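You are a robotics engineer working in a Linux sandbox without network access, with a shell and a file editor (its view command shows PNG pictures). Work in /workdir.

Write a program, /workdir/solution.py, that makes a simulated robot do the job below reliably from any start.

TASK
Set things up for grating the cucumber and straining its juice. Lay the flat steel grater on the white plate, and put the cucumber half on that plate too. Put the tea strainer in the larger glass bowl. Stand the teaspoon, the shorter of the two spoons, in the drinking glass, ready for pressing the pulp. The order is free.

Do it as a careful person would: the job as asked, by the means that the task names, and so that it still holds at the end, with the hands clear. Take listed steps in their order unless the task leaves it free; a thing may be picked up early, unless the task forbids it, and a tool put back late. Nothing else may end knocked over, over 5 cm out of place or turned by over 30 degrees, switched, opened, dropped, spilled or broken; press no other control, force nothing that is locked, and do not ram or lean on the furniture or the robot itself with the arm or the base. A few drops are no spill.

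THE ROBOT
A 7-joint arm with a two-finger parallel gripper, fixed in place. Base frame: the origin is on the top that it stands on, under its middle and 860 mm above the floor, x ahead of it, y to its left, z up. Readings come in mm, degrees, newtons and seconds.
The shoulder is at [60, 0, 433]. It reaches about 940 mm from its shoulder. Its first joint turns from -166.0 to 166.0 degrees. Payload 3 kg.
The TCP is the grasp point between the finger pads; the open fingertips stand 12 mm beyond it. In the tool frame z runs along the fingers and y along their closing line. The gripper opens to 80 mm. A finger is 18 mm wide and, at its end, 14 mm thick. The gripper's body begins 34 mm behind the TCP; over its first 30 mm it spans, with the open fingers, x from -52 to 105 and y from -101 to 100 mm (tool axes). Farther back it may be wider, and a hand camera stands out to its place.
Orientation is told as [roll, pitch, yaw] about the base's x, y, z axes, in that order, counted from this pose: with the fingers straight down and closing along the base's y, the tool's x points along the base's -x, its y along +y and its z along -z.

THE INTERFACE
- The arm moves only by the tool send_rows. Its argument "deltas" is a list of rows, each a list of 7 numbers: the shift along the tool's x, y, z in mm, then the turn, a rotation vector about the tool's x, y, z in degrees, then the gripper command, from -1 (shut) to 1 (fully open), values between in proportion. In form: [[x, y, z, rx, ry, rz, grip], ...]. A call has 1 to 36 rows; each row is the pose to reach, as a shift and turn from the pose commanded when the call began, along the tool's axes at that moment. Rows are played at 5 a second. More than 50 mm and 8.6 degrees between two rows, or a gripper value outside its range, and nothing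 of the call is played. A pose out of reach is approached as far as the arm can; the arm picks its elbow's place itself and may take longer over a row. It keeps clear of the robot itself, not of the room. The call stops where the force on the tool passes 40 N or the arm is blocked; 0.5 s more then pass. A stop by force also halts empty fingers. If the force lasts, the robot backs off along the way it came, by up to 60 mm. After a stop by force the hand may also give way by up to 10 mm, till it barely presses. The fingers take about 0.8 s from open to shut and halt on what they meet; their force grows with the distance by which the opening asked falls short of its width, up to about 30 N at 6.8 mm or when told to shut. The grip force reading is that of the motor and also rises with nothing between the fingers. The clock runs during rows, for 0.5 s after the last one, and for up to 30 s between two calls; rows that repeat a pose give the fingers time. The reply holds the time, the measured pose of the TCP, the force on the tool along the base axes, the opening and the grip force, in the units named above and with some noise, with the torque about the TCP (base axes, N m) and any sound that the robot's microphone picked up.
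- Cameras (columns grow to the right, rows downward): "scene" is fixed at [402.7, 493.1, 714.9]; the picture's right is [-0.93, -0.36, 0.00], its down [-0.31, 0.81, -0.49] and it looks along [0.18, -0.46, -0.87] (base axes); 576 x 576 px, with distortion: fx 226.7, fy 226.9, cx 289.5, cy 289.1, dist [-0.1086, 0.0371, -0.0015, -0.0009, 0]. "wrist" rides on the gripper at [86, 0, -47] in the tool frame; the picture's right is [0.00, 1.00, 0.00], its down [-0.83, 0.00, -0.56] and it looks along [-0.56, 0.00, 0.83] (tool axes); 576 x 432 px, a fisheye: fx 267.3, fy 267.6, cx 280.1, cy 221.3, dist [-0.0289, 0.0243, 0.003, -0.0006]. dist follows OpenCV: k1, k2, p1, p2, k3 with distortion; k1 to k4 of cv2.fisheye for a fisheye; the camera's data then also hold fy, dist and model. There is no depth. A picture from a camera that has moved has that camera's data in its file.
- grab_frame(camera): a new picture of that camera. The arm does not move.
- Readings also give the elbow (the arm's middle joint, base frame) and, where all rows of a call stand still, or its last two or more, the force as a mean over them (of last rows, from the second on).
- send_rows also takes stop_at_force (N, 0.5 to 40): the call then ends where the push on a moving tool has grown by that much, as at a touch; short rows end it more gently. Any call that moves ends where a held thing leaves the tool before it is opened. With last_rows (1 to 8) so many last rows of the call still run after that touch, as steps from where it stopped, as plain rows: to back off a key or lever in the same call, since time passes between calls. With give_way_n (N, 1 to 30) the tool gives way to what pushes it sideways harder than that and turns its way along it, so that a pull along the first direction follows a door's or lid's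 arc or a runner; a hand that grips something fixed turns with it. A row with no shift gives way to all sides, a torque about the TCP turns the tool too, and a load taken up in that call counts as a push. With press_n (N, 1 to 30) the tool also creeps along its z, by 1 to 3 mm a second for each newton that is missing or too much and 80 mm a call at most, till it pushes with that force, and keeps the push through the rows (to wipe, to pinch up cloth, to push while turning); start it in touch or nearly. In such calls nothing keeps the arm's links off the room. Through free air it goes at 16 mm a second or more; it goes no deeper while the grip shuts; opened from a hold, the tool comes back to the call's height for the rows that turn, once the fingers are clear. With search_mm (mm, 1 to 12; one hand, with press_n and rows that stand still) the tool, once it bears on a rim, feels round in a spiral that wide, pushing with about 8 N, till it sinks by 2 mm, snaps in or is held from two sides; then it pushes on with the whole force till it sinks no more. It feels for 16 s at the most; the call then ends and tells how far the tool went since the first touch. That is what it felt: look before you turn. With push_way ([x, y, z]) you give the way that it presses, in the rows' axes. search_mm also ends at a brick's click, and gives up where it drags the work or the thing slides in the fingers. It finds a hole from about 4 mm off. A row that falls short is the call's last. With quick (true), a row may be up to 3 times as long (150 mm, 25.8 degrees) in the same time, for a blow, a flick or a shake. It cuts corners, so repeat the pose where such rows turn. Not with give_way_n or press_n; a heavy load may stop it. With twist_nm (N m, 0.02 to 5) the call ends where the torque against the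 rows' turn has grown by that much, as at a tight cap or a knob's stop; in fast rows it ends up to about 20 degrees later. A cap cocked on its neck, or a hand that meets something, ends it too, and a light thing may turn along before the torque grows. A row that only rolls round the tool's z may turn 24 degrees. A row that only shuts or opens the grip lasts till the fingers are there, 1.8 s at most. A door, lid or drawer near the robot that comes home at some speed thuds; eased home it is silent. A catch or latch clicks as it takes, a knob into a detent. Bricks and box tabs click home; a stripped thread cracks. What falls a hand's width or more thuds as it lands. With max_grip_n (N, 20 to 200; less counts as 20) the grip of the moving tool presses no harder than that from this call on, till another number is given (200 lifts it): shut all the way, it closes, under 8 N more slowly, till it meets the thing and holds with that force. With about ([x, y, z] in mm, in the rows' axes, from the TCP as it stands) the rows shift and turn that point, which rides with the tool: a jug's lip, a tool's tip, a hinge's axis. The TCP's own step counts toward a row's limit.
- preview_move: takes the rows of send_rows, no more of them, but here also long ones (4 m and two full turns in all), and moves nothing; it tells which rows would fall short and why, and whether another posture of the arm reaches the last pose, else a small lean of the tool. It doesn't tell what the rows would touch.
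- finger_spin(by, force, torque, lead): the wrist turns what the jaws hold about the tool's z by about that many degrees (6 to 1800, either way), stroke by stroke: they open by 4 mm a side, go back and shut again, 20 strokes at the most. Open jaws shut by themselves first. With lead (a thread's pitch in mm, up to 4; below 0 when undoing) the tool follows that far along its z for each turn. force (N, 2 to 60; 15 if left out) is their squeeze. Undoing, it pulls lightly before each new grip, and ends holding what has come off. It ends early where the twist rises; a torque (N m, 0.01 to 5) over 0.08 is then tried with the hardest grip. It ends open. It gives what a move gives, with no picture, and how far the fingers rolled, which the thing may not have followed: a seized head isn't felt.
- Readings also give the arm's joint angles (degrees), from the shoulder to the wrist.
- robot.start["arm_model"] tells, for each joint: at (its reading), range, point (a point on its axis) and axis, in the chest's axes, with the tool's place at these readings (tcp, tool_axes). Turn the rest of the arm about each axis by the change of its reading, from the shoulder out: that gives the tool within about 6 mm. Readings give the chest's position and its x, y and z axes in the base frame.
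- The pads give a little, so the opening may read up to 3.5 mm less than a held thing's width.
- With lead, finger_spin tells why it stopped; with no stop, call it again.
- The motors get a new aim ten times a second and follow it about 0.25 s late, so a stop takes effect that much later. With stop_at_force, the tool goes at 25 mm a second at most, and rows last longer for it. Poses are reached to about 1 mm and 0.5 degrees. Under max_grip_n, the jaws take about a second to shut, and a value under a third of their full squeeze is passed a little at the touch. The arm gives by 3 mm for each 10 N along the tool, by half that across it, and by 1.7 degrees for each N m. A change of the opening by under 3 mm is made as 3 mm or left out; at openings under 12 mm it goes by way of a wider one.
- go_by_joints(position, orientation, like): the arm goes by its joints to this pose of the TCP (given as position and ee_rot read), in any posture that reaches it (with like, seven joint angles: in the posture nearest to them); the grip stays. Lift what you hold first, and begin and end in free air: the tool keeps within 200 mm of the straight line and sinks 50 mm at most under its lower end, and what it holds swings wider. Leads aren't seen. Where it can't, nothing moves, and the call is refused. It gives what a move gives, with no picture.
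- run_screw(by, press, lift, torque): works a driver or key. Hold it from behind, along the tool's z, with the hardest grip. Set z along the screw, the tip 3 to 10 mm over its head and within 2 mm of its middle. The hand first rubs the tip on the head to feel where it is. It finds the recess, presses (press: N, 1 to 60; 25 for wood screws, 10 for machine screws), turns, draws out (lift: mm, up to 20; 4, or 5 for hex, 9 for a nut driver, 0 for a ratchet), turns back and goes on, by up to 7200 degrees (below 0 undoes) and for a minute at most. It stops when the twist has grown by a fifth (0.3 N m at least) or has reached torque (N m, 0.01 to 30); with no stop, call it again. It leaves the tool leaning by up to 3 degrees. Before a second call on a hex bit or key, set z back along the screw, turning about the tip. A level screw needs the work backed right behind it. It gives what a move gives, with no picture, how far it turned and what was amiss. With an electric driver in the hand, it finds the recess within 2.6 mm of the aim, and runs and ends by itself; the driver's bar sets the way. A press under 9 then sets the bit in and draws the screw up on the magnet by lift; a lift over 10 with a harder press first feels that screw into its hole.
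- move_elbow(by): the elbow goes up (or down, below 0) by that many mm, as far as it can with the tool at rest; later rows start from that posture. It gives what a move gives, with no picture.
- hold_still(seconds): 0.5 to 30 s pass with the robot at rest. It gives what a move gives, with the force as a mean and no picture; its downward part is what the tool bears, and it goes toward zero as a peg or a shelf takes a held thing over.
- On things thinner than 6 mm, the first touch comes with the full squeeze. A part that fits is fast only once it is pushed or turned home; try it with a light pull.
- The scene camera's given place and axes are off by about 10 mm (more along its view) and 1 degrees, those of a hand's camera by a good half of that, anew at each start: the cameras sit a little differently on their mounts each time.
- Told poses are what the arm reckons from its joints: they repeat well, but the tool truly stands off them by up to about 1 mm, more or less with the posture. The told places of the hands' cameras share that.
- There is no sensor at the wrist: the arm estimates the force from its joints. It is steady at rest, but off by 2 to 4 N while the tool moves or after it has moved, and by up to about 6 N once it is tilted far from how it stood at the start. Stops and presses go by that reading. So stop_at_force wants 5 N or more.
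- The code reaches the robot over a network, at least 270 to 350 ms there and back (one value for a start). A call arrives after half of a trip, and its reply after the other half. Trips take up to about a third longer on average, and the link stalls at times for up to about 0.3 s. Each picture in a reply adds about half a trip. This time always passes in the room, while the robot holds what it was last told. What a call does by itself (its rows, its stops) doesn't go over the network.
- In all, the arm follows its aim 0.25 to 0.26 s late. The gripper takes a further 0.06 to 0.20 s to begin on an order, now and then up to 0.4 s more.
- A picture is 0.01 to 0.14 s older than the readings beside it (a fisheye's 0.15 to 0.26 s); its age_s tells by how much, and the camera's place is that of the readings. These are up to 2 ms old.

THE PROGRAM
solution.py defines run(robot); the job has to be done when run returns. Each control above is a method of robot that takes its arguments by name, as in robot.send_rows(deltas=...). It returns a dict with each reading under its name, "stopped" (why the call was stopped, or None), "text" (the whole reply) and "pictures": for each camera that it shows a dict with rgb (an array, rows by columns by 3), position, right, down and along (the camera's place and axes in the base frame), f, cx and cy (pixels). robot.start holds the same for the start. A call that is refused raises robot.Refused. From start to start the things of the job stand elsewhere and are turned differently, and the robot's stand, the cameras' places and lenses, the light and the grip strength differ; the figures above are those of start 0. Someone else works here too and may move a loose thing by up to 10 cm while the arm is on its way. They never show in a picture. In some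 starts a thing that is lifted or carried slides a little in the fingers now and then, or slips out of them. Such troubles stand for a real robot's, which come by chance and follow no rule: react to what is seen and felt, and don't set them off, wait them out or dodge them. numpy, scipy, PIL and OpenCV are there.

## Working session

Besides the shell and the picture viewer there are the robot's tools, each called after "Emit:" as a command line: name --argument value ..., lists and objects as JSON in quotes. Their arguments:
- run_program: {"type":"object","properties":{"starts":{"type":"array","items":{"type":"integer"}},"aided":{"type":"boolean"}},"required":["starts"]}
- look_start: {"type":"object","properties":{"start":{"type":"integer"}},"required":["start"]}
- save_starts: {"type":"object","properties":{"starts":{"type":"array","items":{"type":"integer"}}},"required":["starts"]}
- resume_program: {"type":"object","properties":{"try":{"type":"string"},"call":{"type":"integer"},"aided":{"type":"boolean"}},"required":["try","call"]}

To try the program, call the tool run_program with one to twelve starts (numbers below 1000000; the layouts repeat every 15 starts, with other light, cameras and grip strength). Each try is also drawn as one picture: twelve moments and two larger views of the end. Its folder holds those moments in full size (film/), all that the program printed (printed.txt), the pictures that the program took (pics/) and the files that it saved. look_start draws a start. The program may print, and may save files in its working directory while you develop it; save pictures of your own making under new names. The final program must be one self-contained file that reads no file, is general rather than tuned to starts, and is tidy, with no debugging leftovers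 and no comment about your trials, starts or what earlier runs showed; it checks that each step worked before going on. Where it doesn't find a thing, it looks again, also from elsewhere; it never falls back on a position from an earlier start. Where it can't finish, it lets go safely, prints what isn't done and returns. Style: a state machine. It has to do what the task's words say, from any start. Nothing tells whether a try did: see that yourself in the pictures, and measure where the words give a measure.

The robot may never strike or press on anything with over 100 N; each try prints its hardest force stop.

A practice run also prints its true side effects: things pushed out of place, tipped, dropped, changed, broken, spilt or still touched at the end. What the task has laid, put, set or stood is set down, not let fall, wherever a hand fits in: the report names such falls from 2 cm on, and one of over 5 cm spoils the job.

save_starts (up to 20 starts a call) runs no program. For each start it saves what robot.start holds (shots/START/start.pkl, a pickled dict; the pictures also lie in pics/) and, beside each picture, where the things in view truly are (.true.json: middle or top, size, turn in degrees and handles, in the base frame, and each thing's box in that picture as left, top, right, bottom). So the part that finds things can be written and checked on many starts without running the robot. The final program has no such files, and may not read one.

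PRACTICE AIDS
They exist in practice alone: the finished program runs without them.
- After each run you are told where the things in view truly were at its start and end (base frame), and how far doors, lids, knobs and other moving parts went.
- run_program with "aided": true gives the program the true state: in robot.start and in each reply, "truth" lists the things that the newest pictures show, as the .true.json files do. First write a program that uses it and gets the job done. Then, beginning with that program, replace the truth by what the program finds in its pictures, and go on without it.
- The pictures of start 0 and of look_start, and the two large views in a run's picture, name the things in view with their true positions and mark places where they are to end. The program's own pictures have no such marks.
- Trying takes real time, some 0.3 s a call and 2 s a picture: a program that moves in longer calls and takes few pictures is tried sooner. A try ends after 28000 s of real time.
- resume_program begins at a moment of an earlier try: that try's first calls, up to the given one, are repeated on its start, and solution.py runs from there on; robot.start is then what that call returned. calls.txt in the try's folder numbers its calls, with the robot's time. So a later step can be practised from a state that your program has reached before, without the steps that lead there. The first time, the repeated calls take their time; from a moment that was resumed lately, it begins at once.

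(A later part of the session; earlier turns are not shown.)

```bash
cd /workdir/dev; cat s4_things.py s5_models.py
```

```text
# ---------------------------------------------------------------- fitting shapes to pictures

ALL_FREEDOMS = ("x", "y", "z", "yaw", "pitch", "roll")


@dataclass
class Pattern:
    """Weighted points, with directions, at which a thing shows in one kind of map (see View.field)."""
    points: np.ndarray
    directions: np.ndarray
    weights: np.ndarray
    kind: str

    def __add__(self, other):
        return Pattern(np.vstack([self.points, other.points]), np.vstack([self.directions, other.directions]),
                       np.r_[self.weights, other.weights], self.kind)

    def moved(self, matrix):
        return Pattern(apply(matrix, self.points), self.directions @ matrix[:3, :3].T, self.weights, self.kind)

    def mirrored(self):
        return self + self.moved(np.diag([1.0, -1, 1, 1]))

    def shares(self):
        return (self.weights / self.weights[self.weights > 0].sum()).astype(np.float32)

    def reach(self):
        return length(self.points[:, :2]).max()

    def responses(self, points, directions, view):
        """What the view shows at rows of points with their directions, and for each point 1 if it is in sight."""
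        spots, seen = view.project(points)
        response = sample(view.field(self.kind, length(points.mean((0, 1)) - view.place)), spots)
        if self.kind == "edges":
            step = view.project(points + directions)[0] - spots + 1e-6
            response = np.minimum((response * step.conj() / step).real, 1.0)
        return response, seen

    def snapped(self, pose, view):
        """The points that the view shows clearly, each moved sideways onto the very edge that it shows there."""
        placed, offsets = self.moved(pose), np.linspace(-4, 4, 33)[:, None]
        sideways = np.cross(placed.directions, placed.points - view.place)
        points = placed.points + offsets[..., None] * sideways / length(sideways)[:, None]
        response, seen = self.responses(points, placed.directions, view)
        response = response * seen * (1 - (offsets / 6) ** 2)
        clear = np.nonzero(response.max(0) > 0.4)[0]
        return Pattern(points[response.argmax(0)[clear], clear], placed.directions[clear], self.weights[clear],
                       self.kind).moved(np.linalg.inv(pose))

    def scores(self, poses, views):
        """How well the pattern fits the views at each of the poses, from 0 to 1."""
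        points = apply(poses, self.points).astype(np.float32)
        directions = (self.directions @ np.swapaxes(poses[:, :3, :3], 1, 2)).astype(np.float32)
        found, total = 0, 0.05
        for view in views:
            response, seen = self.responses(points, directions, view)
            weight = seen * view.weight(points)
            found, total = found + weight * response, total + weight
        shown = (total > 0.06) @ np.maximum(self.shares(), 0)
        return (found / total) @ self.shares() / np.minimum(shown + 0.25, 1).clip(0.7)

    def refine(self, pose, views, freedoms=("x", "y", "yaw"), span=3.0, about=None):
        """The best fitting pose near the given one, and its score. The freedoms count in the frame about."""
        about = frame(pose[:3, 3], heading(pose[:2, 0])) if about is None else about
        steps = dict.fromkeys(ALL_FREEDOMS, np.zeros(3 ** len(freedoms)))
        steps.update(zip(freedoms, combinations(*[(0, -1, 1)] * len(freedoms))))
        shifts = np.column_stack([steps["x"], steps["y"], steps["z"]])
        turns = np.degrees([steps["yaw"], steps["pitch"], 3 * steps["roll"]]) / self.reach()
        while span > 0.3:
            poses = about @ frame(span * shifts, *(span * turns)) @ np.linalg.inv(about) @ pose
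            score = self.scores(poses, views)
            pose, span = poses[score.argmax()], span * (0.75 if score.argmax() else 0.5)
        return pose, float(score.max())


def line(corners, weight=1.0, spacing=5.0, kind="edges"):
    corners = np.array(corners, float)
    run = np.r_[0, np.cumsum(length(np.diff(corners, axis=0)))]
    stops = np.linspace(0, run[-1], max(2, round(run[-1] / spacing) + 1))
    ends = np.column_stack([np.interp(stops, run, c) for c in corners.T])
    steps = np.diff(ends, axis=0)
    return Pattern(ends[:-1] + steps / 2, steps / length(steps)[:, None], np.full(len(steps), weight), kind)


def oval(middle, half_length, half_width, weight=1.0, count=40, pitch=0.0, kind="edges"):
    angles, size = np.arange(count) * 360 / count, (half_length, half_width, 0)
    steps = unit(angles + 90) * size
    flat = Pattern(unit(angles) * size, steps / length(steps)[:, None], np.full(count, weight), kind)
    return flat.moved(frame(middle, pitch=pitch))


def ring(radius, height, weight=1.0, count=48, kind="edges"):
    return oval((0, 0, height), radius, radius, weight, count, kind=kind)


def best_views(views, place, count=5):
    return sorted(views, key=lambda view: -float(view.weight(place) * view.project(place[None])[1][0]))[:count]


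class Chart:
    """What several views show over a patch of the table, merged on a grid, level by level."""
    STEP, LEVEL, BORDER = 2.0, 8.0, 100

    def __init__(self, views, pose, half):
        self.views, self.yaw = views, heading(pose[:2, 0])
        self.grid = level_grid(pose, half, self.STEP)
        self.layers = {}

    def layer(self, kind, level):
        if (kind, level) not in self.layers:
            if len(self.layers) > 20:
                del self.layers[next(iter(self.layers))]
            height = (level + 0.5) * self.LEVEL
            grid = self.grid + np.float32([0, 0, height])
            found, total = np.zeros(grid.shape[:2], np.complex64), np.full(grid.shape[:2], 0.15, np.float32)
            for view in self.views:
                rows, columns = np.nonzero(view.project(grid[::16, ::16])[1] * view.weight(grid[::16, ::16]) > 0.04)
                if len(rows) < 2:
                    continue
                part = np.s_[max(16 * rows.min() - 16, 0):16 * rows.max() + 16,
                             max(16 * columns.min() - 16, 0):16 * columns.max() + 16]
                spots, seen = view.project(grid[part])
                response = sample(view.field(kind, 0.7 * max(view.place[2] - height, 50)), spots)
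                if kind == "edges":
                    edges, (down, right), response = response, np.gradient(spots), 0
                    for way in np.exp(1j * np.radians([0, 60, 120])).astype(np.complex64):
                        step = right * way.real + down * way.imag + 1e-6
                        response = response + np.minimum((edges * step.conj() / step).real, 1.0) * (way * way / 1.5)
                weight = seen * view.weight(grid[part])
                found[part] += weight * response
                total[part] += weight
            found /= total
            self.layers[kind, level] = [np.pad(part, self.BORDER) for part in (found.real, found.imag)]
        return self.layers[kind, level]

    def search(self, pattern, is_round, count):
        """The poses on the table at which the pattern fits best, clear of the robot's foot."""
        rows, columns = self.grid.shape[:2]
        best, best_yaw = np.zeros((rows, columns), np.float32), np.zeros((rows, columns), np.float32)
        for yaw in [0] if is_round else np.arange(0, 360, np.degrees(4 / pattern.reach())):
            turned, score = pattern.moved(frame(yaw=yaw)), np.zeros_like(best)
            doubled = unit(2 * heading(turned.directions) * (pattern.kind == "edges"))[:, :2]
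            cells = np.column_stack([np.round(turned.points[:, :2] / self.STEP) + self.BORDER,
                                     np.maximum(turned.points[:, 2], 0) // self.LEVEL]).astype(int)
            for (column, row, level), factors in zip(cells.tolist(), (doubled * pattern.shares()[:, None]).tolist()):
                for layer, factor in zip(self.layer(pattern.kind, level), factors):
                    cv2.scaleAdd(layer[row:row + rows, column:column + columns], factor, score, score)
            best_yaw[score > best] = yaw
            best = np.maximum(best, score)
        best[length(self.grid) < FOOT_RADIUS + (pattern.reach() if is_round else 10)] = 0
        poses = []
        for _ in range(count):
            row, column = np.unravel_index(best.argmax(), best.shape)
            poses.append(frame(self.grid[row, column], self.yaw + best_yaw[row, column]))
            cv2.circle(best, (int(column), int(row)), 5, 0, -1)
        return poses


def true_mount(mount, views, things):
    """Tilts the camera about the fingertips, which it has right already, till the views agree best on the things."""
    pivot = frame(apply(np.linalg.inv(CAMERA @ mount), [PAD_CORNER * (1, 0, 1)])[0])
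    chosen = [(thing, best_views(views, thing.pose[:3, 3], 6)) for thing in things]

    def agreement(candidate):
        for view in views:
            view.pose = view.told @ candidate
        return sum(thing.outline.refine(thing.pose, near, span=2.0)[1] for thing, near in chosen)

    for step in (0.4, 0.3, 0.15):
        tilts = frame((0, 0, 0), 0, *(step * combinations((0, -1, 1), (0, -1, 1))))
        mount = max(mount @ pivot @ tilts @ np.linalg.inv(pivot), key=agreement)
    agreement(mount)
    return mount


# ---------------------------------------------------------------- the things

GENTLE, FIRM = 20, 200      # limits of the grip force, N


@dataclass
class Grip:
    """A place where the fingers may close: along a thing's y axis, turned by yaw."""
    point: tuple
    width: float
    opening: float
    cost: float = 0.0
    yaw: float = 0.0
    for_parking: bool = False       # good only for moving the thing to where it can be taken better
    force: float = FIRM
    twist: float = 0.0              # the fingers stand askew by so much, and turn the thing as they close

    def skewed(self, twist):
        opening = (self.width + 2 * FINGERTIP[0] * abs(unit(twist)[1]) + 12) / unit(twist)[0]
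        return replace(self, twist=twist, opening=opening, cost=self.cost + abs(twist) / 20, for_parking=True)

    def turned(self, pose, share=1.0):
        """The pose of the thing once the fingers have closed, or on its way there."""
        point = apply(pose, [self.point])[0]
        return frame(point, share * self.twist) @ frame(-point) @ pose

    def parted(self):
        """The opening at which the fingers have let go."""
        return min(self.width + 14, FULL_OPENING)


@dataclass(eq=False)
class Thing:
    """A kind of thing, in its own frame as it lies on the table, and what is known of it."""
    name: str
    outline: Pattern
    least: float                    # the score from which a fit is believed
    body: Pattern = None            # where it looks busy, and where beside it the table looks calm
    balls: np.ndarray = None        # cover of a long thing: x, y, z, radius
    wall: tuple = None              # (radius, height) points of a round thing, from its floor to its rim
    grips: tuple = ()
    pressable: np.ndarray = None    # points of its top by which it can be dragged
    ways_round: tuple = (0, 0)      # the costs of holding it with its tail, or its head (+x), before the camera
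    rests: tuple = (frame(),)       # the ways in which it can lie on the table, the usual one first
    freedoms: tuple = ALL_FREEDOMS  # those that its outline tells
    swing: float = 20.0             # how far it may swing in the fingers unnoticed
    pose: np.ndarray = None         # where it was last seen,
    seen: float = 0.0               # and with what score
    vain: tuple = ()                # the camera poses from which it has been looked for in vain since,
    lost: bool = False              # and whether a whole search has failed
    handled: bool = False           # it has been in the hand, and may lie any way since
    fallen: bool = False            # it has slipped out, and has not been set down since
    placed: bool = False
    filled: bool = False

    def scores(self, poses, views):
        """How well the thing fits the views at each of the poses. Sunk or floating ones count less."""
        scores = self.outline.scores(poses, views)
        if self.body is None:
            return scores
        heights = apply(poses, self.balls[:, :3])[..., 2] - self.balls[:, 3]
        lowest, head = heights.min(-1), heights[:, self.balls[:, 0] > 0].min(-1)
        likely = np.interp(lowest, (-14, -4), (0, 1)) * np.interp(head, (7, 25), (1, 0.75))
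        return scores * np.maximum(self.body.scores(poses, views), 0) * likely

    def fit(self, pose, views, freedoms=("x", "y", "yaw"), span=3.0):
        """The best fitting pose near the given one, and its score."""
        pose = self.outline.refine(pose, views, ("x", "y") if self.wall else freedoms, span)[0]
        return pose, float(self.scores(pose[None], views)[0])

    def fit_among(self, poses, views, count=6, span=3.0):
        """The best fit in all freedoms near one of the poses, and its score."""
        poses = poses[np.argsort(-self.scores(poses, views))[:count]]
        return max((self.fit(pose, views, self.freedoms, span) for pose in poses), key=lambda fit: fit[1])

    def candidates(self, chart, attitudes, count):
        patterns = [self.outline, self.body] if self.handled and self.body is not None else [self.outline]
        return np.array([pose @ attitude for pattern in patterns for attitude in attitudes
                         for pose in chart.search(pattern.moved(attitude), bool(self.wall), count)])

    def search(self, chart, attitudes=None, count=8):
        """Fits all over the chart, the best first, for the thing in the given attitudes or resting on the table."""
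        poses = self.candidates(chart, attitudes or self.rests[:None if self.handled else 1], count)
        return sorted((self.fit(pose, best_views(chart.views, pose[:3, 3])) for pose in poses), key=lambda f: -f[1])

    def locate(self, chart, wide):
        """The best fit on the chart and its score.

        A thing that was handled may also lie on low things, and in a wide search lean against tall ones.
        """
        pose, score = self.search(chart)[0]
        if self.wall and self.pose is not None:
            stay, stay_score = self.fit(self.pose, chart.views)
            if stay_score > max(self.least, 0.6 * score):
                return stay, stay_score
        for heights in ((0, 8, 18, 30), range(0, 85, 14))[:self.handled * (1 + wide)]:
            head, tail = combinations(heights, heights) if "pitch" in self.freedoms else np.array([heights] * 2)
            slope = np.degrees(np.arcsin((tail - head) / (2 * self.outline.reach())))
            props = frame(np.outer((head + tail) / 2, UP), 0, slope)
            attitudes = np.concatenate([props @ rest for rest in self.rests])
            propped, propped_score = self.fit_among(self.candidates(chart, attitudes, 2), chart.views)
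            note("propped", self.name, propped, propped_score, score)
            if propped_score > 1.15 * score:
                pose, score = propped, propped_score
< truncated lines 282-292 >
... about that pose."""
        return bool(self.wall and self.seen and pose_gap(pose, self.pose)[0] < 12)

    def was_left_near(self, pose):
        return bool(self.handled and length(self.middle(pose) - self.middle()) < 200)

    def is_believed(self, pose, score):
        """Far from where it was, a thing has to show well.

        A vessel may show poorly just where it stood, and a thing that is found nowhere else near where it was left.
        """
        if self.seen and length(self.middle(pose) - self.middle()) > 300:
            return score >= self.least + 0.1
        expected = self.stays_at(pose) or self.lost and self.was_left_near(pose)
        return score >= self.least * (0.55 if expected else 1)

    def clashes(self, pose, other):
        """Whether the thing can't lie at that pose, as the other one is there."""
        along, across, _ = abs(apply(np.linalg.inv(other.footing()), [self.middle(pose)])[0])
        if self.wall and other.wall:
            return np.hypot(along, across) < 0.8 * (self.wall[-1][0] + other.wall[-1][0])
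        in_line = along < 50 and across < 10 and abs(pose[:2, 0] @ other.pose[:2, 0]) > 0.9
        return in_line and not (self.wall or other.wall)

    def middle(self, pose=None):
        return apply(self.pose if pose is None else pose, self.outline.points).mean(0)

    def skewed_grips(self):
        """Grips for when the hand has no room across the thing."""
        grips = [grip.skewed(twist) for grip in self.grips for twist in (-60, -45, -25, 25, 45, 60)
                 if not grip.for_parking]
        return [grip for grip in grips if grip.opening <= FULL_OPENING]

    def footing(self):
        """The level frame on the table under the thing."""
        return frame(self.pose[:3, 3] * (1, 1, 0), heading(self.pose[:2, 0]))

    def view_distance(self):
        return 150 + 0.8 * self.outline.reach()

    def cover(self, pose):
        return np.column_stack([apply(pose, self.balls[:, :3]), self.balls[:, 3]])

    def obstacles(self, margin=3.0):
        """A post for a round thing, a box for each half of a long one."""
        if self.wall:
            return [post(self.pose[:3, 3], self.wall[-1][0] + 2, self.wall[-1][1], margin)]
        halves = [self.balls[self.balls[:, 0] < -8], self.balls[self.balls[:, 0] > -22]]
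        return [block(self.pose, *zip((half[:, :3] - half[:, 3:]).min(0), (half[:, :3] + half[:, 3:]).max(0)), margin)
                for half in halves]


def beads(corners, radius, spacing):
    points = line(corners, spacing=spacing).points
    return np.column_stack([points, np.full(len(points), radius)])


def spoon(name, size, grips=()):
    def lifted(corners):
        return [(x, y, np.interp(x, (-50, -30, -10, 10, 24, 70), (2.5, 5.5, 9.5, 12.5, 13, 10))) for x, y in corners]

    scale = np.diag([size, size, size, 1])
    outline = (line(lifted([(-68, 3.5), (-62, 4.7), (-50, 4.5), (-30, 3.7), (-10, 2.6), (10, 2), (24, 2.5)]), 1, 5.5)
               + line(lifted([(-69.5, 0), (-69.5, 3)]), 2)).mirrored() + oval((47.5, 0, 11.5), 22.5, 14.3, 1, 24, 4)
    calm = (line(lifted([(-68, 16), (-50, 16), (10, 16)]), -0.7, 8) + line(lifted([(-77, 1.5), (-92, 1.5)]), -3)
            + line(lifted([(26, 21), (47, 25), (68, 20), (79, 8), (80, 0)]), -1.5, 6))
    body = (line(lifted([(-66, 0), (-50, 0), (10, 0), (66, 0)]), kind="busy") + oval((47.5, 0, 11.5), 18, 11, 1, 12)
            + calm.mirrored())
    balls = np.vstack([beads(lifted([(-70, 0), (-50, 0), (10, 0), (30, 0)]), 4.5, 9),
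                       [(x, y, 7, 7) for x, y in [(34, 0), (42, -7), (42, 7), (53, -7), (53, 7), (63, 0)]]])
    rests = frame(), frame((0, 0, 8), pitch=4, roll=180) @ frame((0, 0, -7))
    pressable = np.array(lifted([(x, 0) for x in (-55, -35, -15, 5, 25, 45)]))
    return Thing(name, outline.moved(scale), 0.24, body.moved(scale), balls * size, grips=grips, pressable=pressable,
                 ways_round=(3, 0), rests=rests, freedoms=ALL_FREEDOMS[:5])


def grater():
    def lifted(corners):
        return [(x, y, 2.5) for x, y in corners]

    outline = line(lifted([(-124, 0), (-121, 8), (-112, 14), (-50, 14), (-41, 9), (-19, 5), (-14, 8), (-10, 18),
                           (-3, 28), (6, 32.5), (117.5, 32.5), (121.5, 16), (123, 0)]), spacing=7)
    body = (line(lifted([(-110, 14), (-50, 14), (-19, 5), (8, 26), (116, 26), (116, 9), (10, 9)]), 1, 12, "busy")
            + line(lifted([(-137, 0), (-115, 28), (-25, 28), (2, 45), (130, 45), (136, 0)]), -1, 12)
            + line(lifted([(-105, 0), (-55, 0)]), -1, 12))
    rim = line(lifted([(-122, 0), (-112, 12), (-50, 12), (-19, 3), (4, 30), (120, 30), (120, 0)]), spacing=18)
    balls = np.column_stack([rim.mirrored().points, np.full(2 * len(rim.points), 3.0)])
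    grips = (Grip((32, 0, 2.5), 66, 80), Grip((65, 0, 2.5), 66, 80, 0.7), Grip((100, 0, 2.5), 66, 80, 2.5),
             Grip((-62, 0, 2.5), 30, 50, 2.0), Grip((-100, 0, 2.5), 30, 50, 4.0, for_parking=True))
    pressable = np.array(lifted([(x, y) for x in (20, 60, 95, 108, 117) for y in (-24, 0, 24)]
                                + [(x, 0) for x in (-20, -70, -100, -112, -119)]))
    return Thing("grater", outline.mirrored(), 0.36, body.mirrored(), balls, grips=grips, pressable=pressable,
                 ways_round=(0, 0.4), swing=8)


def strainer():
    def lifted(corners):
        return [(x, y, 24.2 + 0.255 * x) for x, y in corners]

    wires = (line(lifted([(-92.5, 0), (-91, 5), (-85, 8.3), (-8, 6.2), (11, 9.5)]))
             + line(lifted([(80, 8), (88, 7), (90.5, 4), (90.5, 0)])))
    body = (line(lifted([(-88, 7), (11, 7), (30, 22), (60, 22), (72, 5), (35, 8)]), 1, 9, "busy")
            + line(lifted([(-104, 0), (-92, 21), (-8, 21), (20, 42), (46, 48), (75, 39), (100, 14)]), -0.8, 9))
    basket = oval(BASKET, 30, 30, count=10, pitch=-HANDLE_SLOPE).points
    balls = np.vstack([beads(lifted([(-92, y), (11, y)]), 3, 15) for y in (-6, 6)]
                      + [np.column_stack([basket, np.full(10, 5)]), [(86, 0, 46, 6), (47, 0, 22, 22)]])
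    grips = [Grip(lifted([(x, 0)])[0], 17, 36, cost) for x, cost in ((-10, 0), (-25, 0.3), (-45, 1), (-65, 2))]
    grips += [Grip(tuple(BASKET + (0, 0, 1)), 70, 80, 2, yaw, True, GENTLE) for yaw in (-50, -35, 35, 50)]
    grips += [Grip(tuple(BASKET + (2, 0, -9)), 68, 80, 3, yaw, True, GENTLE) for yaw in (-55, -30, 0, 30, 55)]
    grips += [Grip(lifted([(BASKET + 33 * unit(way))[:2]])[0], 2, 26, 3, way - 90, True)
              for way in (-55, -35, 35, 55)]
    rests = frame(), frame((BASKET[0], 0, 2.5), roll=180) @ RIM_LEVEL
    pressable = np.array(lifted([(x, 0) for x in (-85, -60, -35, -10)]))
    return Thing("tea strainer", wires.mirrored() + oval(BASKET, 35, 35, pitch=-HANDLE_SLOPE), 0.31, body.mirrored(),
                 balls, grips=tuple(grips), pressable=pressable, ways_round=(0, 1.5), rests=rests)


def cucumber():
    def lifted(corners):
        return [(x, y, 20) for x, y in corners]

    inside = line(lifted([(-31.5, 0), (-26, 9), (-16, 13), (0, 15.5), (31, 16.5), (31, 0)]), 1, 4, "green")
    outside = line(lifted([(-39, 0), (-36, 10), (-29, 17), (-16, 21), (0, 23), (44, 24.5), (48, 0)]), -0.8, 4)
    balls = np.array([(-19, 0, 20, 17), (0, 0, 20, 20), (17, 0, 20, 20), (30, -13, 20, 8), (30, 13, 20, 8)], float)
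    grips = tuple(Grip((x, 0, z), 38, opening, cost, force=GENTLE) for x, z, opening, cost in
                  ((8, 21, 66, 0), (8, 27, 54, 1.5), (22, 27, 54, 2.5), (-5, 27, 54, 2.5), (-8, 20, 66, 2.5)))
    return Thing("cucumber half", (inside + outside).mirrored(), 0.6, balls=balls, grips=grips,
                 pressable=np.array([(0, 0, 37), (20, 0, 38)]), rests=(frame(), ON_CUT_END), freedoms=ALL_FREEDOMS[:4])


BASKET, HANDLE_SLOPE = np.array([44.3, 0, 35.5]), 14.3      # middle of the strainer's rim, and its slope
RIM_LEVEL = frame(pitch=HANDLE_SLOPE) @ frame(-BASKET)      # the strainer with that rim level, round the origin
ON_CUT_END = frame((0, 0, 36), pitch=89) @ frame((0, 0, -20))       # the cucumber half standing up
SPOON_TIP = np.array([70.0, 0, 10])
BACK_ROW, JAR_HEIGHT, BOTTLE_HEIGHT = 232.0, 98.0, 155.0       # jars and a bottle stand along the wall
HANDLE_HEIGHT = 135.0       # how high a handle stands that leans in the bowl or the glass
PLATE_FLOOR, BOWL_FLOOR, GLASS_FLOOR = 7.0, 7.0, 11.0


def all_things():
    teaspoon_grips = tuple(Grip((x, 0, z), 7, 24, cost) for x, z, cost in
                           ((-48, 2.8, 0), (-38, 4.3, 0), (-27, 6.1, 0), (-17, 8.1, 0.3), (5, 11.7, 1.5)))
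    things = [
        grater(), cucumber(), strainer(), spoon("teaspoon", 1, teaspoon_grips), spoon("tablespoon", 1.35),
        Thing("plate", ring(111, 19.5, count=72), 0.35, wall=((97, PLATE_FLOOR), (104, 22), (111, 22))),
        Thing("large bowl", ring(79.3, 68.5, count=72) + ring(42.5, 8, 0.4), 0.22,
              wall=((40, 7), (57, 21), (67, 36), (73, 51), (77, 69), (80, 69))),
        Thing("drinking glass", ring(38.5, 91.5) + ring(34, 10, 0.3), 0.5, wall=((31, 11), (37, 92), (40, 92))),
        Thing("small bowl", ring(49.5, 48.5), 0.35, wall=((24, 6), (42, 22), (48, 49), (50, 49))),
        Thing("dish", ring(42, 29), 0.45, wall=((24, 6), (40, 30), (43, 30))),
        Thing("bottle", ring(8, 144, count=8, kind="pink") + ring(30, 144, -0.4, 12), 0.25, wall=((34, 153),))]
    return {thing.name: thing for thing in things}


# Each of these gives the poses in which a thing may be let go, in its target's frame, and their costs.

def grater_places():
    """The blade's end on the plate's floor and the handle on its rim, to one side to leave room."""
    yaw, side = combinations(range(0, 360, 15), (-24, 24, -34, 34))
    middles = np.column_stack([-22.4 - 0.9 * abs(side), side, 0 * side + PLATE_FLOOR + 9])
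    return frame(yaw=yaw) @ frame(middles, 0, 4.2), (abs(side) - 24) / 3


def cucumber_places():
    """To one side of the plate's floor and best along its edge, to leave room."""
    way, out, yaw = combinations(range(0, 360, 20), (46, 54, 60), range(0, 360, 30))
    lying = frame(unit(way) * out[:, None] + PLATE_FLOOR * UP, way + yaw)
    standing = lying[out == 54] @ ON_CUT_END
    costs = np.r_[abs(out - 54) / 30 + abs(unit(yaw)[:, 0]), np.full(len(standing), 6)]
    return np.concatenate([lying, standing]), costs


def strainer_places():
    """The basket on the bowl's floor and the handle on its rim.

    A strainer that has turned over is stood in steeply, to sink the right way round, or else laid in as it is.
    """
    ways = [(3, 35.5, 18.5, 0, 0), (3, 35.5, 40, 0, 4), (0, 43, 60, 0, 7), (0, 48, 75, 0, 8), (-2, 24, 27, 180, 30)]
    out, height, lean, roll, costs, yaw = np.array([(*way, yaw) for way in ways for yaw in range(0, 360, 10)]).T
    baskets = np.column_stack([out, 0 * out, BOWL_FLOOR + height])
    return frame(yaw=yaw) @ frame(baskets, 0, lean, roll) @ RIM_LEVEL, costs


def teaspoon_places():
    """The tip on the glass's floor, the handle leaning toward the rim, best as far as it will lean by itself."""
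    way, lean, spin = combinations(range(0, 360, 30), (4, 12, 21, 27, 32), range(0, 360, 30))
    aside = np.maximum(81 * np.tan(np.radians(lean)) - 27, 0)
    tips = np.column_stack([aside, 0 * aside, 0 * aside + GLASS_FLOOR + 1.5])
    standing = frame(yaw=way) @ frame(tips, 0, 90 - lean) @ frame(roll=spin, pitch=3)
    return standing @ frame(-SPOON_TIP), (32 - lean) / 20


# Each of these gives the poses in which a thing comes to rest by itself in a deep target, in that target's frame.

def strainer_rests():
    yaw, out, side, over = combinations(range(0, 360, 3), (-12, -4, 4, 12), range(-16, 17, 8), (0, 1))
    baskets = np.column_stack([out, side, BOWL_FLOOR + BASKET[2] - 12 * over])
    return frame(yaw=yaw) @ frame(baskets, 0, 18.5 + 8.5 * over, 180 * over) @ RIM_LEVEL


def teaspoon_rests():
    yaw, out, over = combinations(range(0, 360, 2), (11, 14, 17), (0, 1))
    middles = np.column_stack([-out, 0 * out, 0 * out + 67])
    return frame(yaw=yaw) @ frame(middles, 0, 53 - 5 * over, 180 * over) @ frame((0, 0, -7))


@dataclass(eq=False)
class Job:
    words: str
    thing: Thing
    target: Thing
    places: tuple                   # poses in which the thing may be let go, in the target's frame, and their costs
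    rise: float                     # how far over its place the thing starts down
    spot: tuple                     # the point of the thing that has to end in the target,
    room: tuple                     # within this radius and under this height
    sign: Pattern                   # what shows of the thing in the target,
    least: float                    # and the score from which that is believed
    rests: np.ndarray = None
    may_fall: bool = False          # no hand fits into the target, so a thing that has fallen in is left there
    tries: int = 0
    idle: int = 0                   # tries since the thing was last got hold of
    checked: bool = False           # the target has been looked at since anything was last taken
    misses: list = field(default_factory=list)      # the grips that have failed

    def in_target(self, poses):
        return frame(self.target.pose[:3, 3]) @ poses

    def is_met_by(self, pose):
        spot = apply(pose, [self.spot])[0]
        return length(spot[:2] - self.target.pose[:2, 3]) < self.room[0] and spot[2] < self.room[1]

    def is_shown_met(self, views):
        """Whether the views show the thing in the target, where it was put or would come to rest. Notes its pose."""
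        if self.rests is not None:
            pose, seen = self.thing.fit_among(self.in_target(self.rests), views, span=1.5)
        elif self.thing.fallen:
            return False
        else:
            pose, seen = self.thing.fit_among(self.thing.pose[None], views, span=5.0)
        score = self.sign.scores(pose[None], views)[0]
        note("placed", self, pose, score, len(views))
        if score < self.least or not self.is_met_by(pose):
            return False
        self.thing.pose, self.thing.seen = pose, seen
        return True


def all_jobs(things):
    grater, cucumber, strainer = things["grater"], things["cucumber half"], things["tea strainer"]
    spoon_head = oval((47.5, 0, 11.5), 18, 11, count=12, kind="busy") + line([(25, 0, 12), (66, 0, 8)], kind="busy")
    return [Job("lay the grater on the plate", grater, things["plate"], grater_places(), 45,
                (0, 0, 2), (70, 30), grater.outline, 0.3),
            Job("put the cucumber half on the plate", cucumber, things["plate"], cucumber_places(), 45,
                (0, 0, 20), (82, 48), cucumber.outline, 0.55),
            Job("put the tea strainer in the larger bowl", strainer, things["large bowl"], strainer_places(), 95,
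                BASKET, (28, 55), strainer.outline, 0.4, strainer_rests()),
            Job("stand the teaspoon in the glass", things["teaspoon"], things["drinking glass"], teaspoon_places(), 105,
                (47, 0, 10), (33, 55), spoon_head, 0.72, teaspoon_rests(), may_fall=True)]
```

```bash
cd /workdir/dev; cat s6_plan.py s3_sight.py
```

```text
# ---------------------------------------------------------------- planning

TIP_PRESS = 1.5         # how far the fingertips are told to go into the table, so that they surely touch it
TOUCH = 8.0             # N, at which a way down ends
LAST_LOOK = 38.0        # how far over the end of a way down the last picture is taken
HANDY_REACH = 680.0     # up to here a thing on the table can be taken from any side
DRAG_PRESS, DRAG_LENGTH = 10.0, 75.0
AWKWARD = 8.0           # the cost of a plan from which it may be better to move the thing and take it anew


@dataclass
class Move:
    """The corners of a way that leads from free air to a pose at the work, and the posture at its start."""
    way: np.ndarray
    posture: np.ndarray
    cost: float
    drag: np.ndarray = None     # the shift by which a thing is dragged from the way's end

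    def near_end(self):
        """The pose on the last leg from which a last look is taken."""
        leg = (self.way[-2] - self.way[-1])[:3, 3]
        return shifted(self.way[-1], leg * min(1, LAST_LOOK / leg[2]))

    def way_back(self, pose):
        """The corners that lead back to the start, if the tool stands on the way."""
        gaps = [length(between(a, b, 5)[:, :3, 3] - pose[:3, 3]).min() for a, b in zip(self.way, self.way[1:])]
        return self.way[np.argmin(gaps)::-1] if min(gaps) < 20 else []


def grasps(thing, grip, space):
    """Free tool poses for taking the thing where it lies by that grip, and their costs."""
    tilt, roll, flip = combinations((-43, -30, -15, 0, 15, 25, 35, 43), (0, -4, 4, -8, 8, -13, 13), (0, 180))
    pose, point = grip.turned(thing.pose), apply(thing.pose, [grip.point])
    own_roll = np.degrees(np.arcsin(pose[2, 1])) * np.sign(pose[2, 2])
    across = frame(point, heading(pose[:2, 0]), 0, own_roll) @ frame(yaw=grip.yaw, roll=roll)
    poses = across @ frame(pitch=-tilt) @ frame(yaw=flip) @ DOWN
    tips, cover = apply(poses, fingertip_corners(grip.width))[..., 2], thing.cover(pose)
    floor = max(space.floor(point)[0], (cover[:, 2] - cover[:, 3]).min() - 1)
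    rise = np.maximum(floor - TIP_PRESS - tips.min(-1), 0) / across[:, 2, 2]
    poses = shifted(poses, rise[:, None] * across[:, :3, 2])
    edge = apply(poses, fingertip_corners(0) * (1, 0, 1))[..., 2].min(-1) + grip.width / 2 * abs(across[:, 2, 1])
    depth = point[0, 2] - edge - TIP_PRESS
    held = apply(np.linalg.inv(poses), cover[:, :3])
    gaps = length(held[:, :, None] - HAND_BALLS[:, :3]) - cover[:, 3, None] - HAND_BALLS[:, 3]
    room = np.minimum(*(replace(space, opening=opening).hand_room(poses) for opening in (grip.opening, grip.width)))
    costs = (grip.cost + (tilt / 45) ** 2 + (roll / 7) ** 2 + np.where(flip, *thing.ways_round[::-1])
             + 2 * np.maximum(0, 1 - depth / 6) + np.maximum(0, 1 - room / 12) ** 2)
    good = (gaps.min((1, 2)) > 2) & (depth > 2.2) & (room > 0)
    return [(pose, cost, grip) for pose, cost in zip(poses[good], costs[good])]


def moves_freely(thing, pose_at, space):
    """Whether the thing comes no nearer to an obstacle than it may, on a way given by its pose at each share."""
    covers = np.array([thing.cover(pose_at(share)) for share in (0, 0.3, 0.6, 1)])
    room = clearance(space.obstacles + space.vessels + STAND, covers[..., :3], covers[0, :, 3])
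    return room.min() >= min(room[0] - 2, 0)


def from_above(pose, joints, opening, space, cost):
    """A move down to the pose, which is reached in that posture and with that opening; or None."""
    outward = unit(heading(pose[:2, 3]))
    for way in (UP - pose[:3, 2], UP, -pose[:3, 2], UP + 0.4 * outward, UP - 0.4 * outward):
        hover = shifted(pose, 85 * way / way[2])
        posture = replace(space, opening=opening).way_from(joints, between(pose, hover, 22))
        if posture is not None and space.hand_room(hover) > 0:
            return Move(np.array([hover, pose]), posture, cost)
    return None


def lean_cost(height):
    """The cost of setting a thing down with a tool whose z axis has this upward part."""
    return (np.degrees(np.arccos(np.clip(-height, -1, 1))) / 60) ** 2


def pick_moves(thing, grips, places, space, near, misses):
    """Yields (move, grip, least cost with a placing) for the ways of taking the thing, the cheapest first.

    Grips that have missed cost more.
    """
    grips = [grip for grip in grips if moves_freely(thing, partial(grip.turned, thing.pose), space)]
    options = [option for grip in grips for option in grasps(thing, grip, space)]
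    if not options:
        return
    poses, costs, grips = zip(*sorted(options, key=lambda option: option[1])[:1000])
    poses = np.array(poses)
    joints, strain = space.best_postures(poses, near)
    costs = costs + strain + [1.5 * misses.count(grip) for grip in grips]
    least = costs + (places[1] + lean_cost(poses[:, :3, 2] @ thing.pose[:3, :3] @ places[0][:, 2, :3].T)).min(1)
    for i in np.argsort(least)[:np.isfinite(least).sum()]:
        move = from_above(poses[i], joints[i], grips[i].opening, space, costs[i])
        if move is not None:
            yield move, grips[i], least[i]


def drag_move(thing, shifts, shift_costs, space, near):
    """The cheapest way to press the shut fingertips on the thing and drag it by one of the shifts, or None."""
    free = [moves_freely(thing, lambda share: shifted(thing.pose, share * shift), space) for shift in shifts]
    shifts, shift_costs, shut = shifts[free], shift_costs[free], replace(space, opening=0)
    spot, yaw, tilt = combinations(range(len(thing.pressable)), range(0, 360, 15), (-35, -20, 0, 20, 35))
    points = apply(thing.pose, thing.pressable[spot.astype(int)])
    edges = np.column_stack([np.sign(tilt) * FINGERTIP[0], 0 * tilt, 0 * tilt + FINGERTIP[2]])
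    poses = frame(points, yaw, -tilt) @ DOWN @ frame(-edges)
    room = shut.hand_room(poses)
    if not len(shifts) or room.max() <= 0:
        return None
    levers = points - thing.middle()
    costs = ((tilt / 45) ** 2 + length(levers) / 25 + np.maximum(0, 1 - room / 12) ** 2)[room > 0]
    poses, levers = poses[room > 0], levers[room > 0]
    joints, strain = shut.best_postures(poses, near, tries=5)
    costs = (costs + strain)[:, None] + shift_costs - levers @ shifts.T / (60 * DRAG_LENGTH)
    for i, k in zip(*np.unravel_index(np.argsort(costs, None)[:min(np.isfinite(costs).sum(), 200)], costs.shape)):
        end = shifted(poses[i], shifts[k])
        if shut.way_from(joints[i], through([poses[i], end, shifted(end, 60 * UP)], 15)) is not None:
            move = from_above(poses[i], joints[i], 0, space, costs[i, k])
            if move is not None:
                return replace(move, drag=shifts[k])
    return None


def place_move(places, costs, rise, held, space, near):
    """The cheapest way to bring a thing, held at that pose in the tool frame, to one of the places, or None."""
    poses = places @ np.linalg.inv(held)
    tips = apply(poses, fingertip_corners(space.opening))[..., 2].min(-1)
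    gaps = np.maximum(space.floor(poses[:, :3, 3]) - 2 * TIP_PRESS - tips, 0)      # left under the thing by the fingers
    poses = shifted(poses, np.outer(gaps, UP))
    room = space.hand_room(poses)
    costs = costs + gaps / 5 + np.maximum(0, 1 - space.load_room(space.obstacles, poses) / 35) ** 2
    poses, costs = poses[room > 0], (costs + 2 * np.maximum(0, 1 - room / 12) ** 2)[room > 0]
    if not len(poses):
        return None
    joints, strain = space.best_postures(poses, near, tries=5)
    costs = costs + strain + lean_cost(poses[:, 2, 2])
    for i in np.argsort(costs)[:min(np.isfinite(costs).sum(), 45)]:
        hover = shifted(poses[i], rise * UP)
        posture = space.way_from(joints[i], between(poses[i], hover, 20))
        if posture is not None and replace(space, load=NO_LOAD).way_from(joints[i], way_out(poses[i])) is not None:
            return Move(np.array([hover, poses[i]]), posture, costs[i])
    return None


def from_aside(move, target, space, free, shows):
    """The placing move with a start beside the target, from where the load comes in low over the rim.

    The space is that of the move, free is that of the travel to it, and shows tells whether a start has a view
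    of the target. The move stays as it is if there is no such way.
    """
    (radius, rim), pose = target.wall[-1], move.way[-1]
    points = apply(pose, space.load[:, :3])
    over = shifted(pose, (rim + 12 - space.lowest(pose)) * UP)
    options = []
    for direction in unit(np.arange(0, 360, 15)):
        shifts = np.outer(np.arange(40, 400, 10), direction)
        clear = (length((points + shifts[:, None] - target.pose[:3, 3])[..., :2]) - space.load[:, 3]).min(1) > radius + 20
        beside = shifted(over, shifts[clear.argmax()])
        start = shifted(beside, max(rim + 15 - free.lowest(over), 5) * UP)
        room = min(space.hand_room(through([over, beside, start], 15)).min(), free.hand_room(start))
        if room > 0:
            cost = (pose_gap(over, beside)[0] / 80 + max(0, 1 - room / 20) + 4 * (not shows(start))
                    + 3 * np.clip(1 - free.clutter_room(free.clutter, start) / 30, 0, 1.5)
                    + max(0, length(apply(start, space.load[:, :3]).mean(0)[:2]) - HANDY_REACH) / 50)
            options.append((cost, np.array([start, beside, over, pose])))
    for _, way in sorted(options, key=lambda option: option[0]):
        posture = space.way_from(move.posture, through([move.way[0], *way[2::-1]], 20))
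        if posture is not None and within_limits(posture) and free.travel_room(posture)[:2].min() > 0:
            return Move(way, posture, move.cost)
    return move


def way_out(pose):
    """Poses that draw the fingers off a thing, first along themselves and then up."""
    back = shifted(pose, -40 * pose[:3, 2])
    return through([pose, back, shifted(back, 45 * UP)], 12)


def viewpoints(place, distance, slant, space, near, others, vain=(), across=None):
    """Postures for looking at a place, the best first. A load is kept low and out of the way.

    They stand apart from the other camera poses, and are also turned otherwise than those that were in vain.
    """
    loaded = len(space.load) > 0
    slants, sides, rolls, past = combinations((0, 15, 30, 45, 55, 63)[:5 + loaded], range(0, 360, 30),
                                              range(0, 360, 30), (-38, 38) if loaded else (0,))
    cameras = frame(place, sides, slants) @ frame([0, 0, distance], rolls - sides, 0, 168) @ frame(pitch=past)
    poses = cameras @ np.linalg.inv(CAMERA)
    costs = 0.7 * ((slants - slant) / 15) ** 2
    for other in (*others, *vain):
        costs += 6 * np.maximum(0, 1 - length(cameras[:, :3, 3] - other[:3, 3]) / (0.6 * distance))
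    for other in vain:
        costs += 2 * np.maximum(0, (cameras[:, :3, :3] * other[:3, :3]).sum((1, 2)) - 1)
    if loaded:
        height = space.load_middle(poses)[:, 0, 2] - max(CARRY_HEIGHT, 2 * place[2])
        costs += 4 * (height > 0) + np.maximum(height, 0) / 15
    if across is not None:
        costs += 2 * (1 - (cameras[:, :3, 0] @ across) ** 2)
    free = (space.hand_room(poses) > 20) & (poses[:, 2, 3] > (FLAT_THINGS if loaded else TALL_THINGS) + 15)
    joints, strain = space.best_postures(poses[free], near, tries=5)
    room = space.travel_room(joints)
    costs = costs[free] + strain + length(joints - near) / 200 + 4 * (room[:, -1] < 15)
    costs[room[:, :-1].min(-1) < 5] = np.inf
    return joints[np.argsort(costs)[:min(np.isfinite(costs).sum(), 4)]]


# ---------------------------------------------------------------- pictures

CAMERA = frame([86, 0, -47], yaw=90, roll=-34.25)       # the wrist camera in the tool frame, as told
PAD_CORNER = np.array([9.0, 49.3, 9.0])                 # outer tip corner of a dark pad, fingers open


def blur(image, sigma):
    if np.iscomplexobj(image):
        return blur(image.real, sigma) + 1j * blur(image.imag, sigma)
    return cv2.GaussianBlur(np.ascontiguousarray(image, np.float32), (0, 0), sigma)


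def sample(image, spots):
    """The values of a real or complex image at pixel places given as column + 1j * row."""
    if np.iscomplexobj(image):
        return sample(image[..., None].view(np.float32), spots).view(np.complex64)[..., 0]
    places = np.ascontiguousarray(spots, np.complex64).reshape(-1, spots.shape[-1], 1).view(np.float32)
    return cv2.remap(image, places, None, cv2.INTER_LINEAR).reshape(spots.shape + image.shape[2:])


def level_grid(pose, half, step, height=0.0):
    """Points of a level rectangle round a pose, as rows along its x axis."""
    xs, ys = (np.arange(-(h // step), h // step + 1) * step for h in half)
    return apply(pose, np.stack(np.broadcast_arrays(xs, ys[:, None], height), -1)).astype(np.float32)


class View:
    """A picture of the wrist camera, with that camera's pose and the parts that the hand hides."""

    def __init__(self, picture, tool, opening, mount):
        self.picture, self.tool, self.opening = picture, tool, opening
        self.told = frame(picture["position"])
        self.told[:3, :3] = Rotation.from_matrix(
            np.column_stack([picture["right"], picture["down"], picture["along"]])).as_matrix()
        self.rgb = np.asarray(picture["rgb"])
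        self.set_mount(mount)

    def gray(self):
        return self.rgb.mean(-1, dtype=np.float32)

    def set_mount(self, mount):
        self.pose = self.told @ mount
        self.place = self.pose[:3, 3]
        self.open_part = np.zeros(self.rgb.shape[:2], np.uint8)
        self.open_part[4:390, 4:-4] = 1
        balls = np.vstack([finger_balls(self.opening), HAND_BALLS[HAND_BALLS[:, 0] == 9]])
        middles = apply(self.tool, balls[:, :3])
        sizes = 1.3 * self.picture["f"] * balls[:, 3] / length(middles - self.place) + 6
        for spot, size in zip(self.project(middles)[0], sizes):
            cv2.circle(self.open_part, (int(spot.real), int(spot.imag)), int(size), 0, -1)

    def hide(self, balls):
        """Leaves out the part of the picture that a held thing covers, given balls round it in the tool frame."""
        corners = np.vstack([balls[:, :3] + np.outer(balls[:, 3] + 3, way) for way in np.r_[np.eye(3), -np.eye(3)]])
        spots = self.project(apply(self.tool, corners))[0]
        cv2.fillConvexPoly(self.open_part, cv2.convexHull(np.int32(np.column_stack([spots.real, spots.imag]))), 0)

    def project(self, points, pose=None):
        """Pixel places of the points, and for each 1 if it is in sight, else 0."""
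        pose = (self.pose if pose is None else pose).astype(points.dtype)
        local = (points - pose[:3, 3]) @ pose[:3, :3]
        aside = np.hypot(local[..., 0], local[..., 1]) + 1e-6
        angle = np.arctan2(aside, local[..., 2])
        lens = self.picture
        bent = np.minimum(angle, 1.5)
        scale = bent * np.polyval(np.float32([*lens["dist"][3::-1], 1]), bent * bent) / aside
        spots = lens["cx"] + lens["f"] * scale * local[..., 0] + 1j * (lens["cy"] + lens["fy"] * scale * local[..., 1])
        return spots, sample(self.open_part, spots) * (angle < 1.02)

    def field(self, kind, distance):
        """A map of the picture, at a scale that suits things so far away.

        "green" and "pink" tell how much a pixel has that colour, "busy" how much sharp detail lies round it,
        and "edges" the strength and doubled direction of the edge through it.
        """
        if kind in ("green", "pink"):
            return self.scaled_field(kind, 1.0)
        return self.scaled_field(kind, float(2 ** (np.clip(np.round(2 * np.log2(350 / distance)), 0, 4) / 2)))

    @lru_cache(maxsize=24)
    def scaled_field(self, kind, scale):
        gray = self.gray()
        lit = gray > 60
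        if kind == "edges":
            down, right = np.gradient(blur(gray, 0.9 * np.sqrt(scale)))
            along = (1j * right - down) ** 2
            grain = 3 * np.median(abs(along[lit & (gray < 250)])) + 0.2
            here, around = blur(abs(along), scale), blur(abs(along), 4 * scale)
            return blur(along, scale) / (here + 1e-6) * np.maximum(here - 0.8 * around, 0) / (around + grain)
        if kind == "busy":
            detail = blur(abs(blur(gray, 0.9) - blur(gray, 2.0)), 1.2 * scale)
            return np.clip((detail - 1.5 * np.median(detail[lit])) / 3, 0, 1)
        red, green, blue = (blur(self.rgb, scale) / np.float32(np.median(self.rgb[lit], axis=0))).transpose(2, 0, 1)
        lead = (np.minimum(green - blue, 2.5 * (green - red) + 0.3 * (green - blue)) if kind == "green"
                else np.minimum(red - green, 2.5 * (blue - green)) - 0.25 * green)
        return np.clip(5 * lead / (green + 0.05) - 0.3, 0, 1)

    def weight(self, points):
        """How much the view counts at these points: the nearer the more, and from afar the steeper the more."""
        distance = length(points - self.place)
        steepness = np.maximum((self.place[2] - points[..., 2]) / distance, 2 - distance / 150)
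        return (300 / np.maximum(distance, 220)) ** 3 * np.clip(steepness, 0, 1)

    def share_in_sight(self, points, tool):
        """What share of the points the camera would see with the tool at another pose."""
        return self.project(points, tool @ np.linalg.inv(self.tool) @ self.pose)[1].mean()


def find_mount(views):
    """How the wrist camera truly sits on its mount, from where the open fingers' pads appear."""
    view, step = views[0], 0.25
    gray = np.log(np.mean([v.gray() for v in views], axis=0) + 10)
    corners = []
    for side in (-1, 1):
        ys, zs = np.arange(20, 85, step), np.arange(-25, 45, step)
        plane = apply(view.tool, np.stack(np.broadcast_arrays(PAD_CORNER[0], side * ys, zs[:, None]), -1))
        spots = view.project(plane, view.told)[0]
        patch = blur(sample(gray, spots), 1.5)
        along, outward = np.gradient(patch)
        tip = cv2.blur(along, (26, 1), anchor=(25, 0))
        flank = cv2.blur(outward, (1, 40), anchor=(0, 39))
        dark = np.maximum(np.median(patch) - cv2.blur(patch, (26, 40), anchor=(25, 39)), 0)
        match = np.maximum(np.roll(tip, 4, axis=1), 0) * np.maximum(np.roll(flank, 4, axis=0), 0) * dark
        corners.append(spots.flat[match.argmax()])
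    true = apply(view.tool, [PAD_CORNER * (1, -1, 1), PAD_CORNER])

    def misfit(x):
        miss = view.project(true, view.told @ frame(x[:3], x[3]))[0] - corners
        return np.r_[miss.real, miss.imag, x / (20, 20, 40, 2)]

    x = least_squares(misfit, np.zeros(4)).x
    return frame(x[:3], x[3]) if length(x[:3]) < 35 and abs(x[3]) < 3 else None


def find_table(views):
    """The table's frame and a score from 0 to 1: its top is a rectangle brighter than what lies round it."""
    step, half = 5.0, 1600
    grid = level_grid(frame(), (half, half), step)
    slope, total = 0, 0.004
    for view in views:
        spots, seen = view.project(grid)
        down, right = np.gradient(blur(np.log(sample(blur(view.gray(), 1.0), spots) + 10), 1.0))
        weight = cv2.erode(seen, np.ones((9, 9), np.uint8)) * np.sqrt(view.weight(grid))
        slope, total = slope + weight * (right + 1j * down) / (np.hypot(right, down) + 0.015), total + weight
    slope = (slope / total).astype(np.complex64)
    wide, deep = (TABLE_HALF / step).astype(int)

    def best_at(yaw):
        turned = level_grid(frame(yaw=yaw) @ frame([0, TABLE_HALF[1] / 2, 0]), TABLE_HALF * (2, 1.5), step)
        local = sample(slope, (turned[..., 0] + half + 1j * (turned[..., 1] + half)) / step)
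        local = local * np.complex64(np.exp(-1j * np.radians(yaw)))
        long, short = cv2.blur(local.imag.copy(), (2 * wide, 1)), cv2.blur(local.real.copy(), (1, 2 * deep))
        middles = np.s_[deep:-deep, wide:-wide]
        score = (1.5 * np.roll(long, deep, 0) - 0.5 * np.roll(long, -deep, 0)
                 + 0.5 * (np.roll(short, wide, 1) - np.roll(short, -wide, 1)))[middles]
        return float(score.max()), yaw, tuple(turned[middles].reshape(-1, 3)[score.argmax()])

    rough = max(map(best_at, np.arange(-180, 180, 1.5)))[1]
    score, yaw, place = max(map(best_at, rough + np.arange(-1, 1.1, 0.25)))
    return frame(place, yaw), score
```

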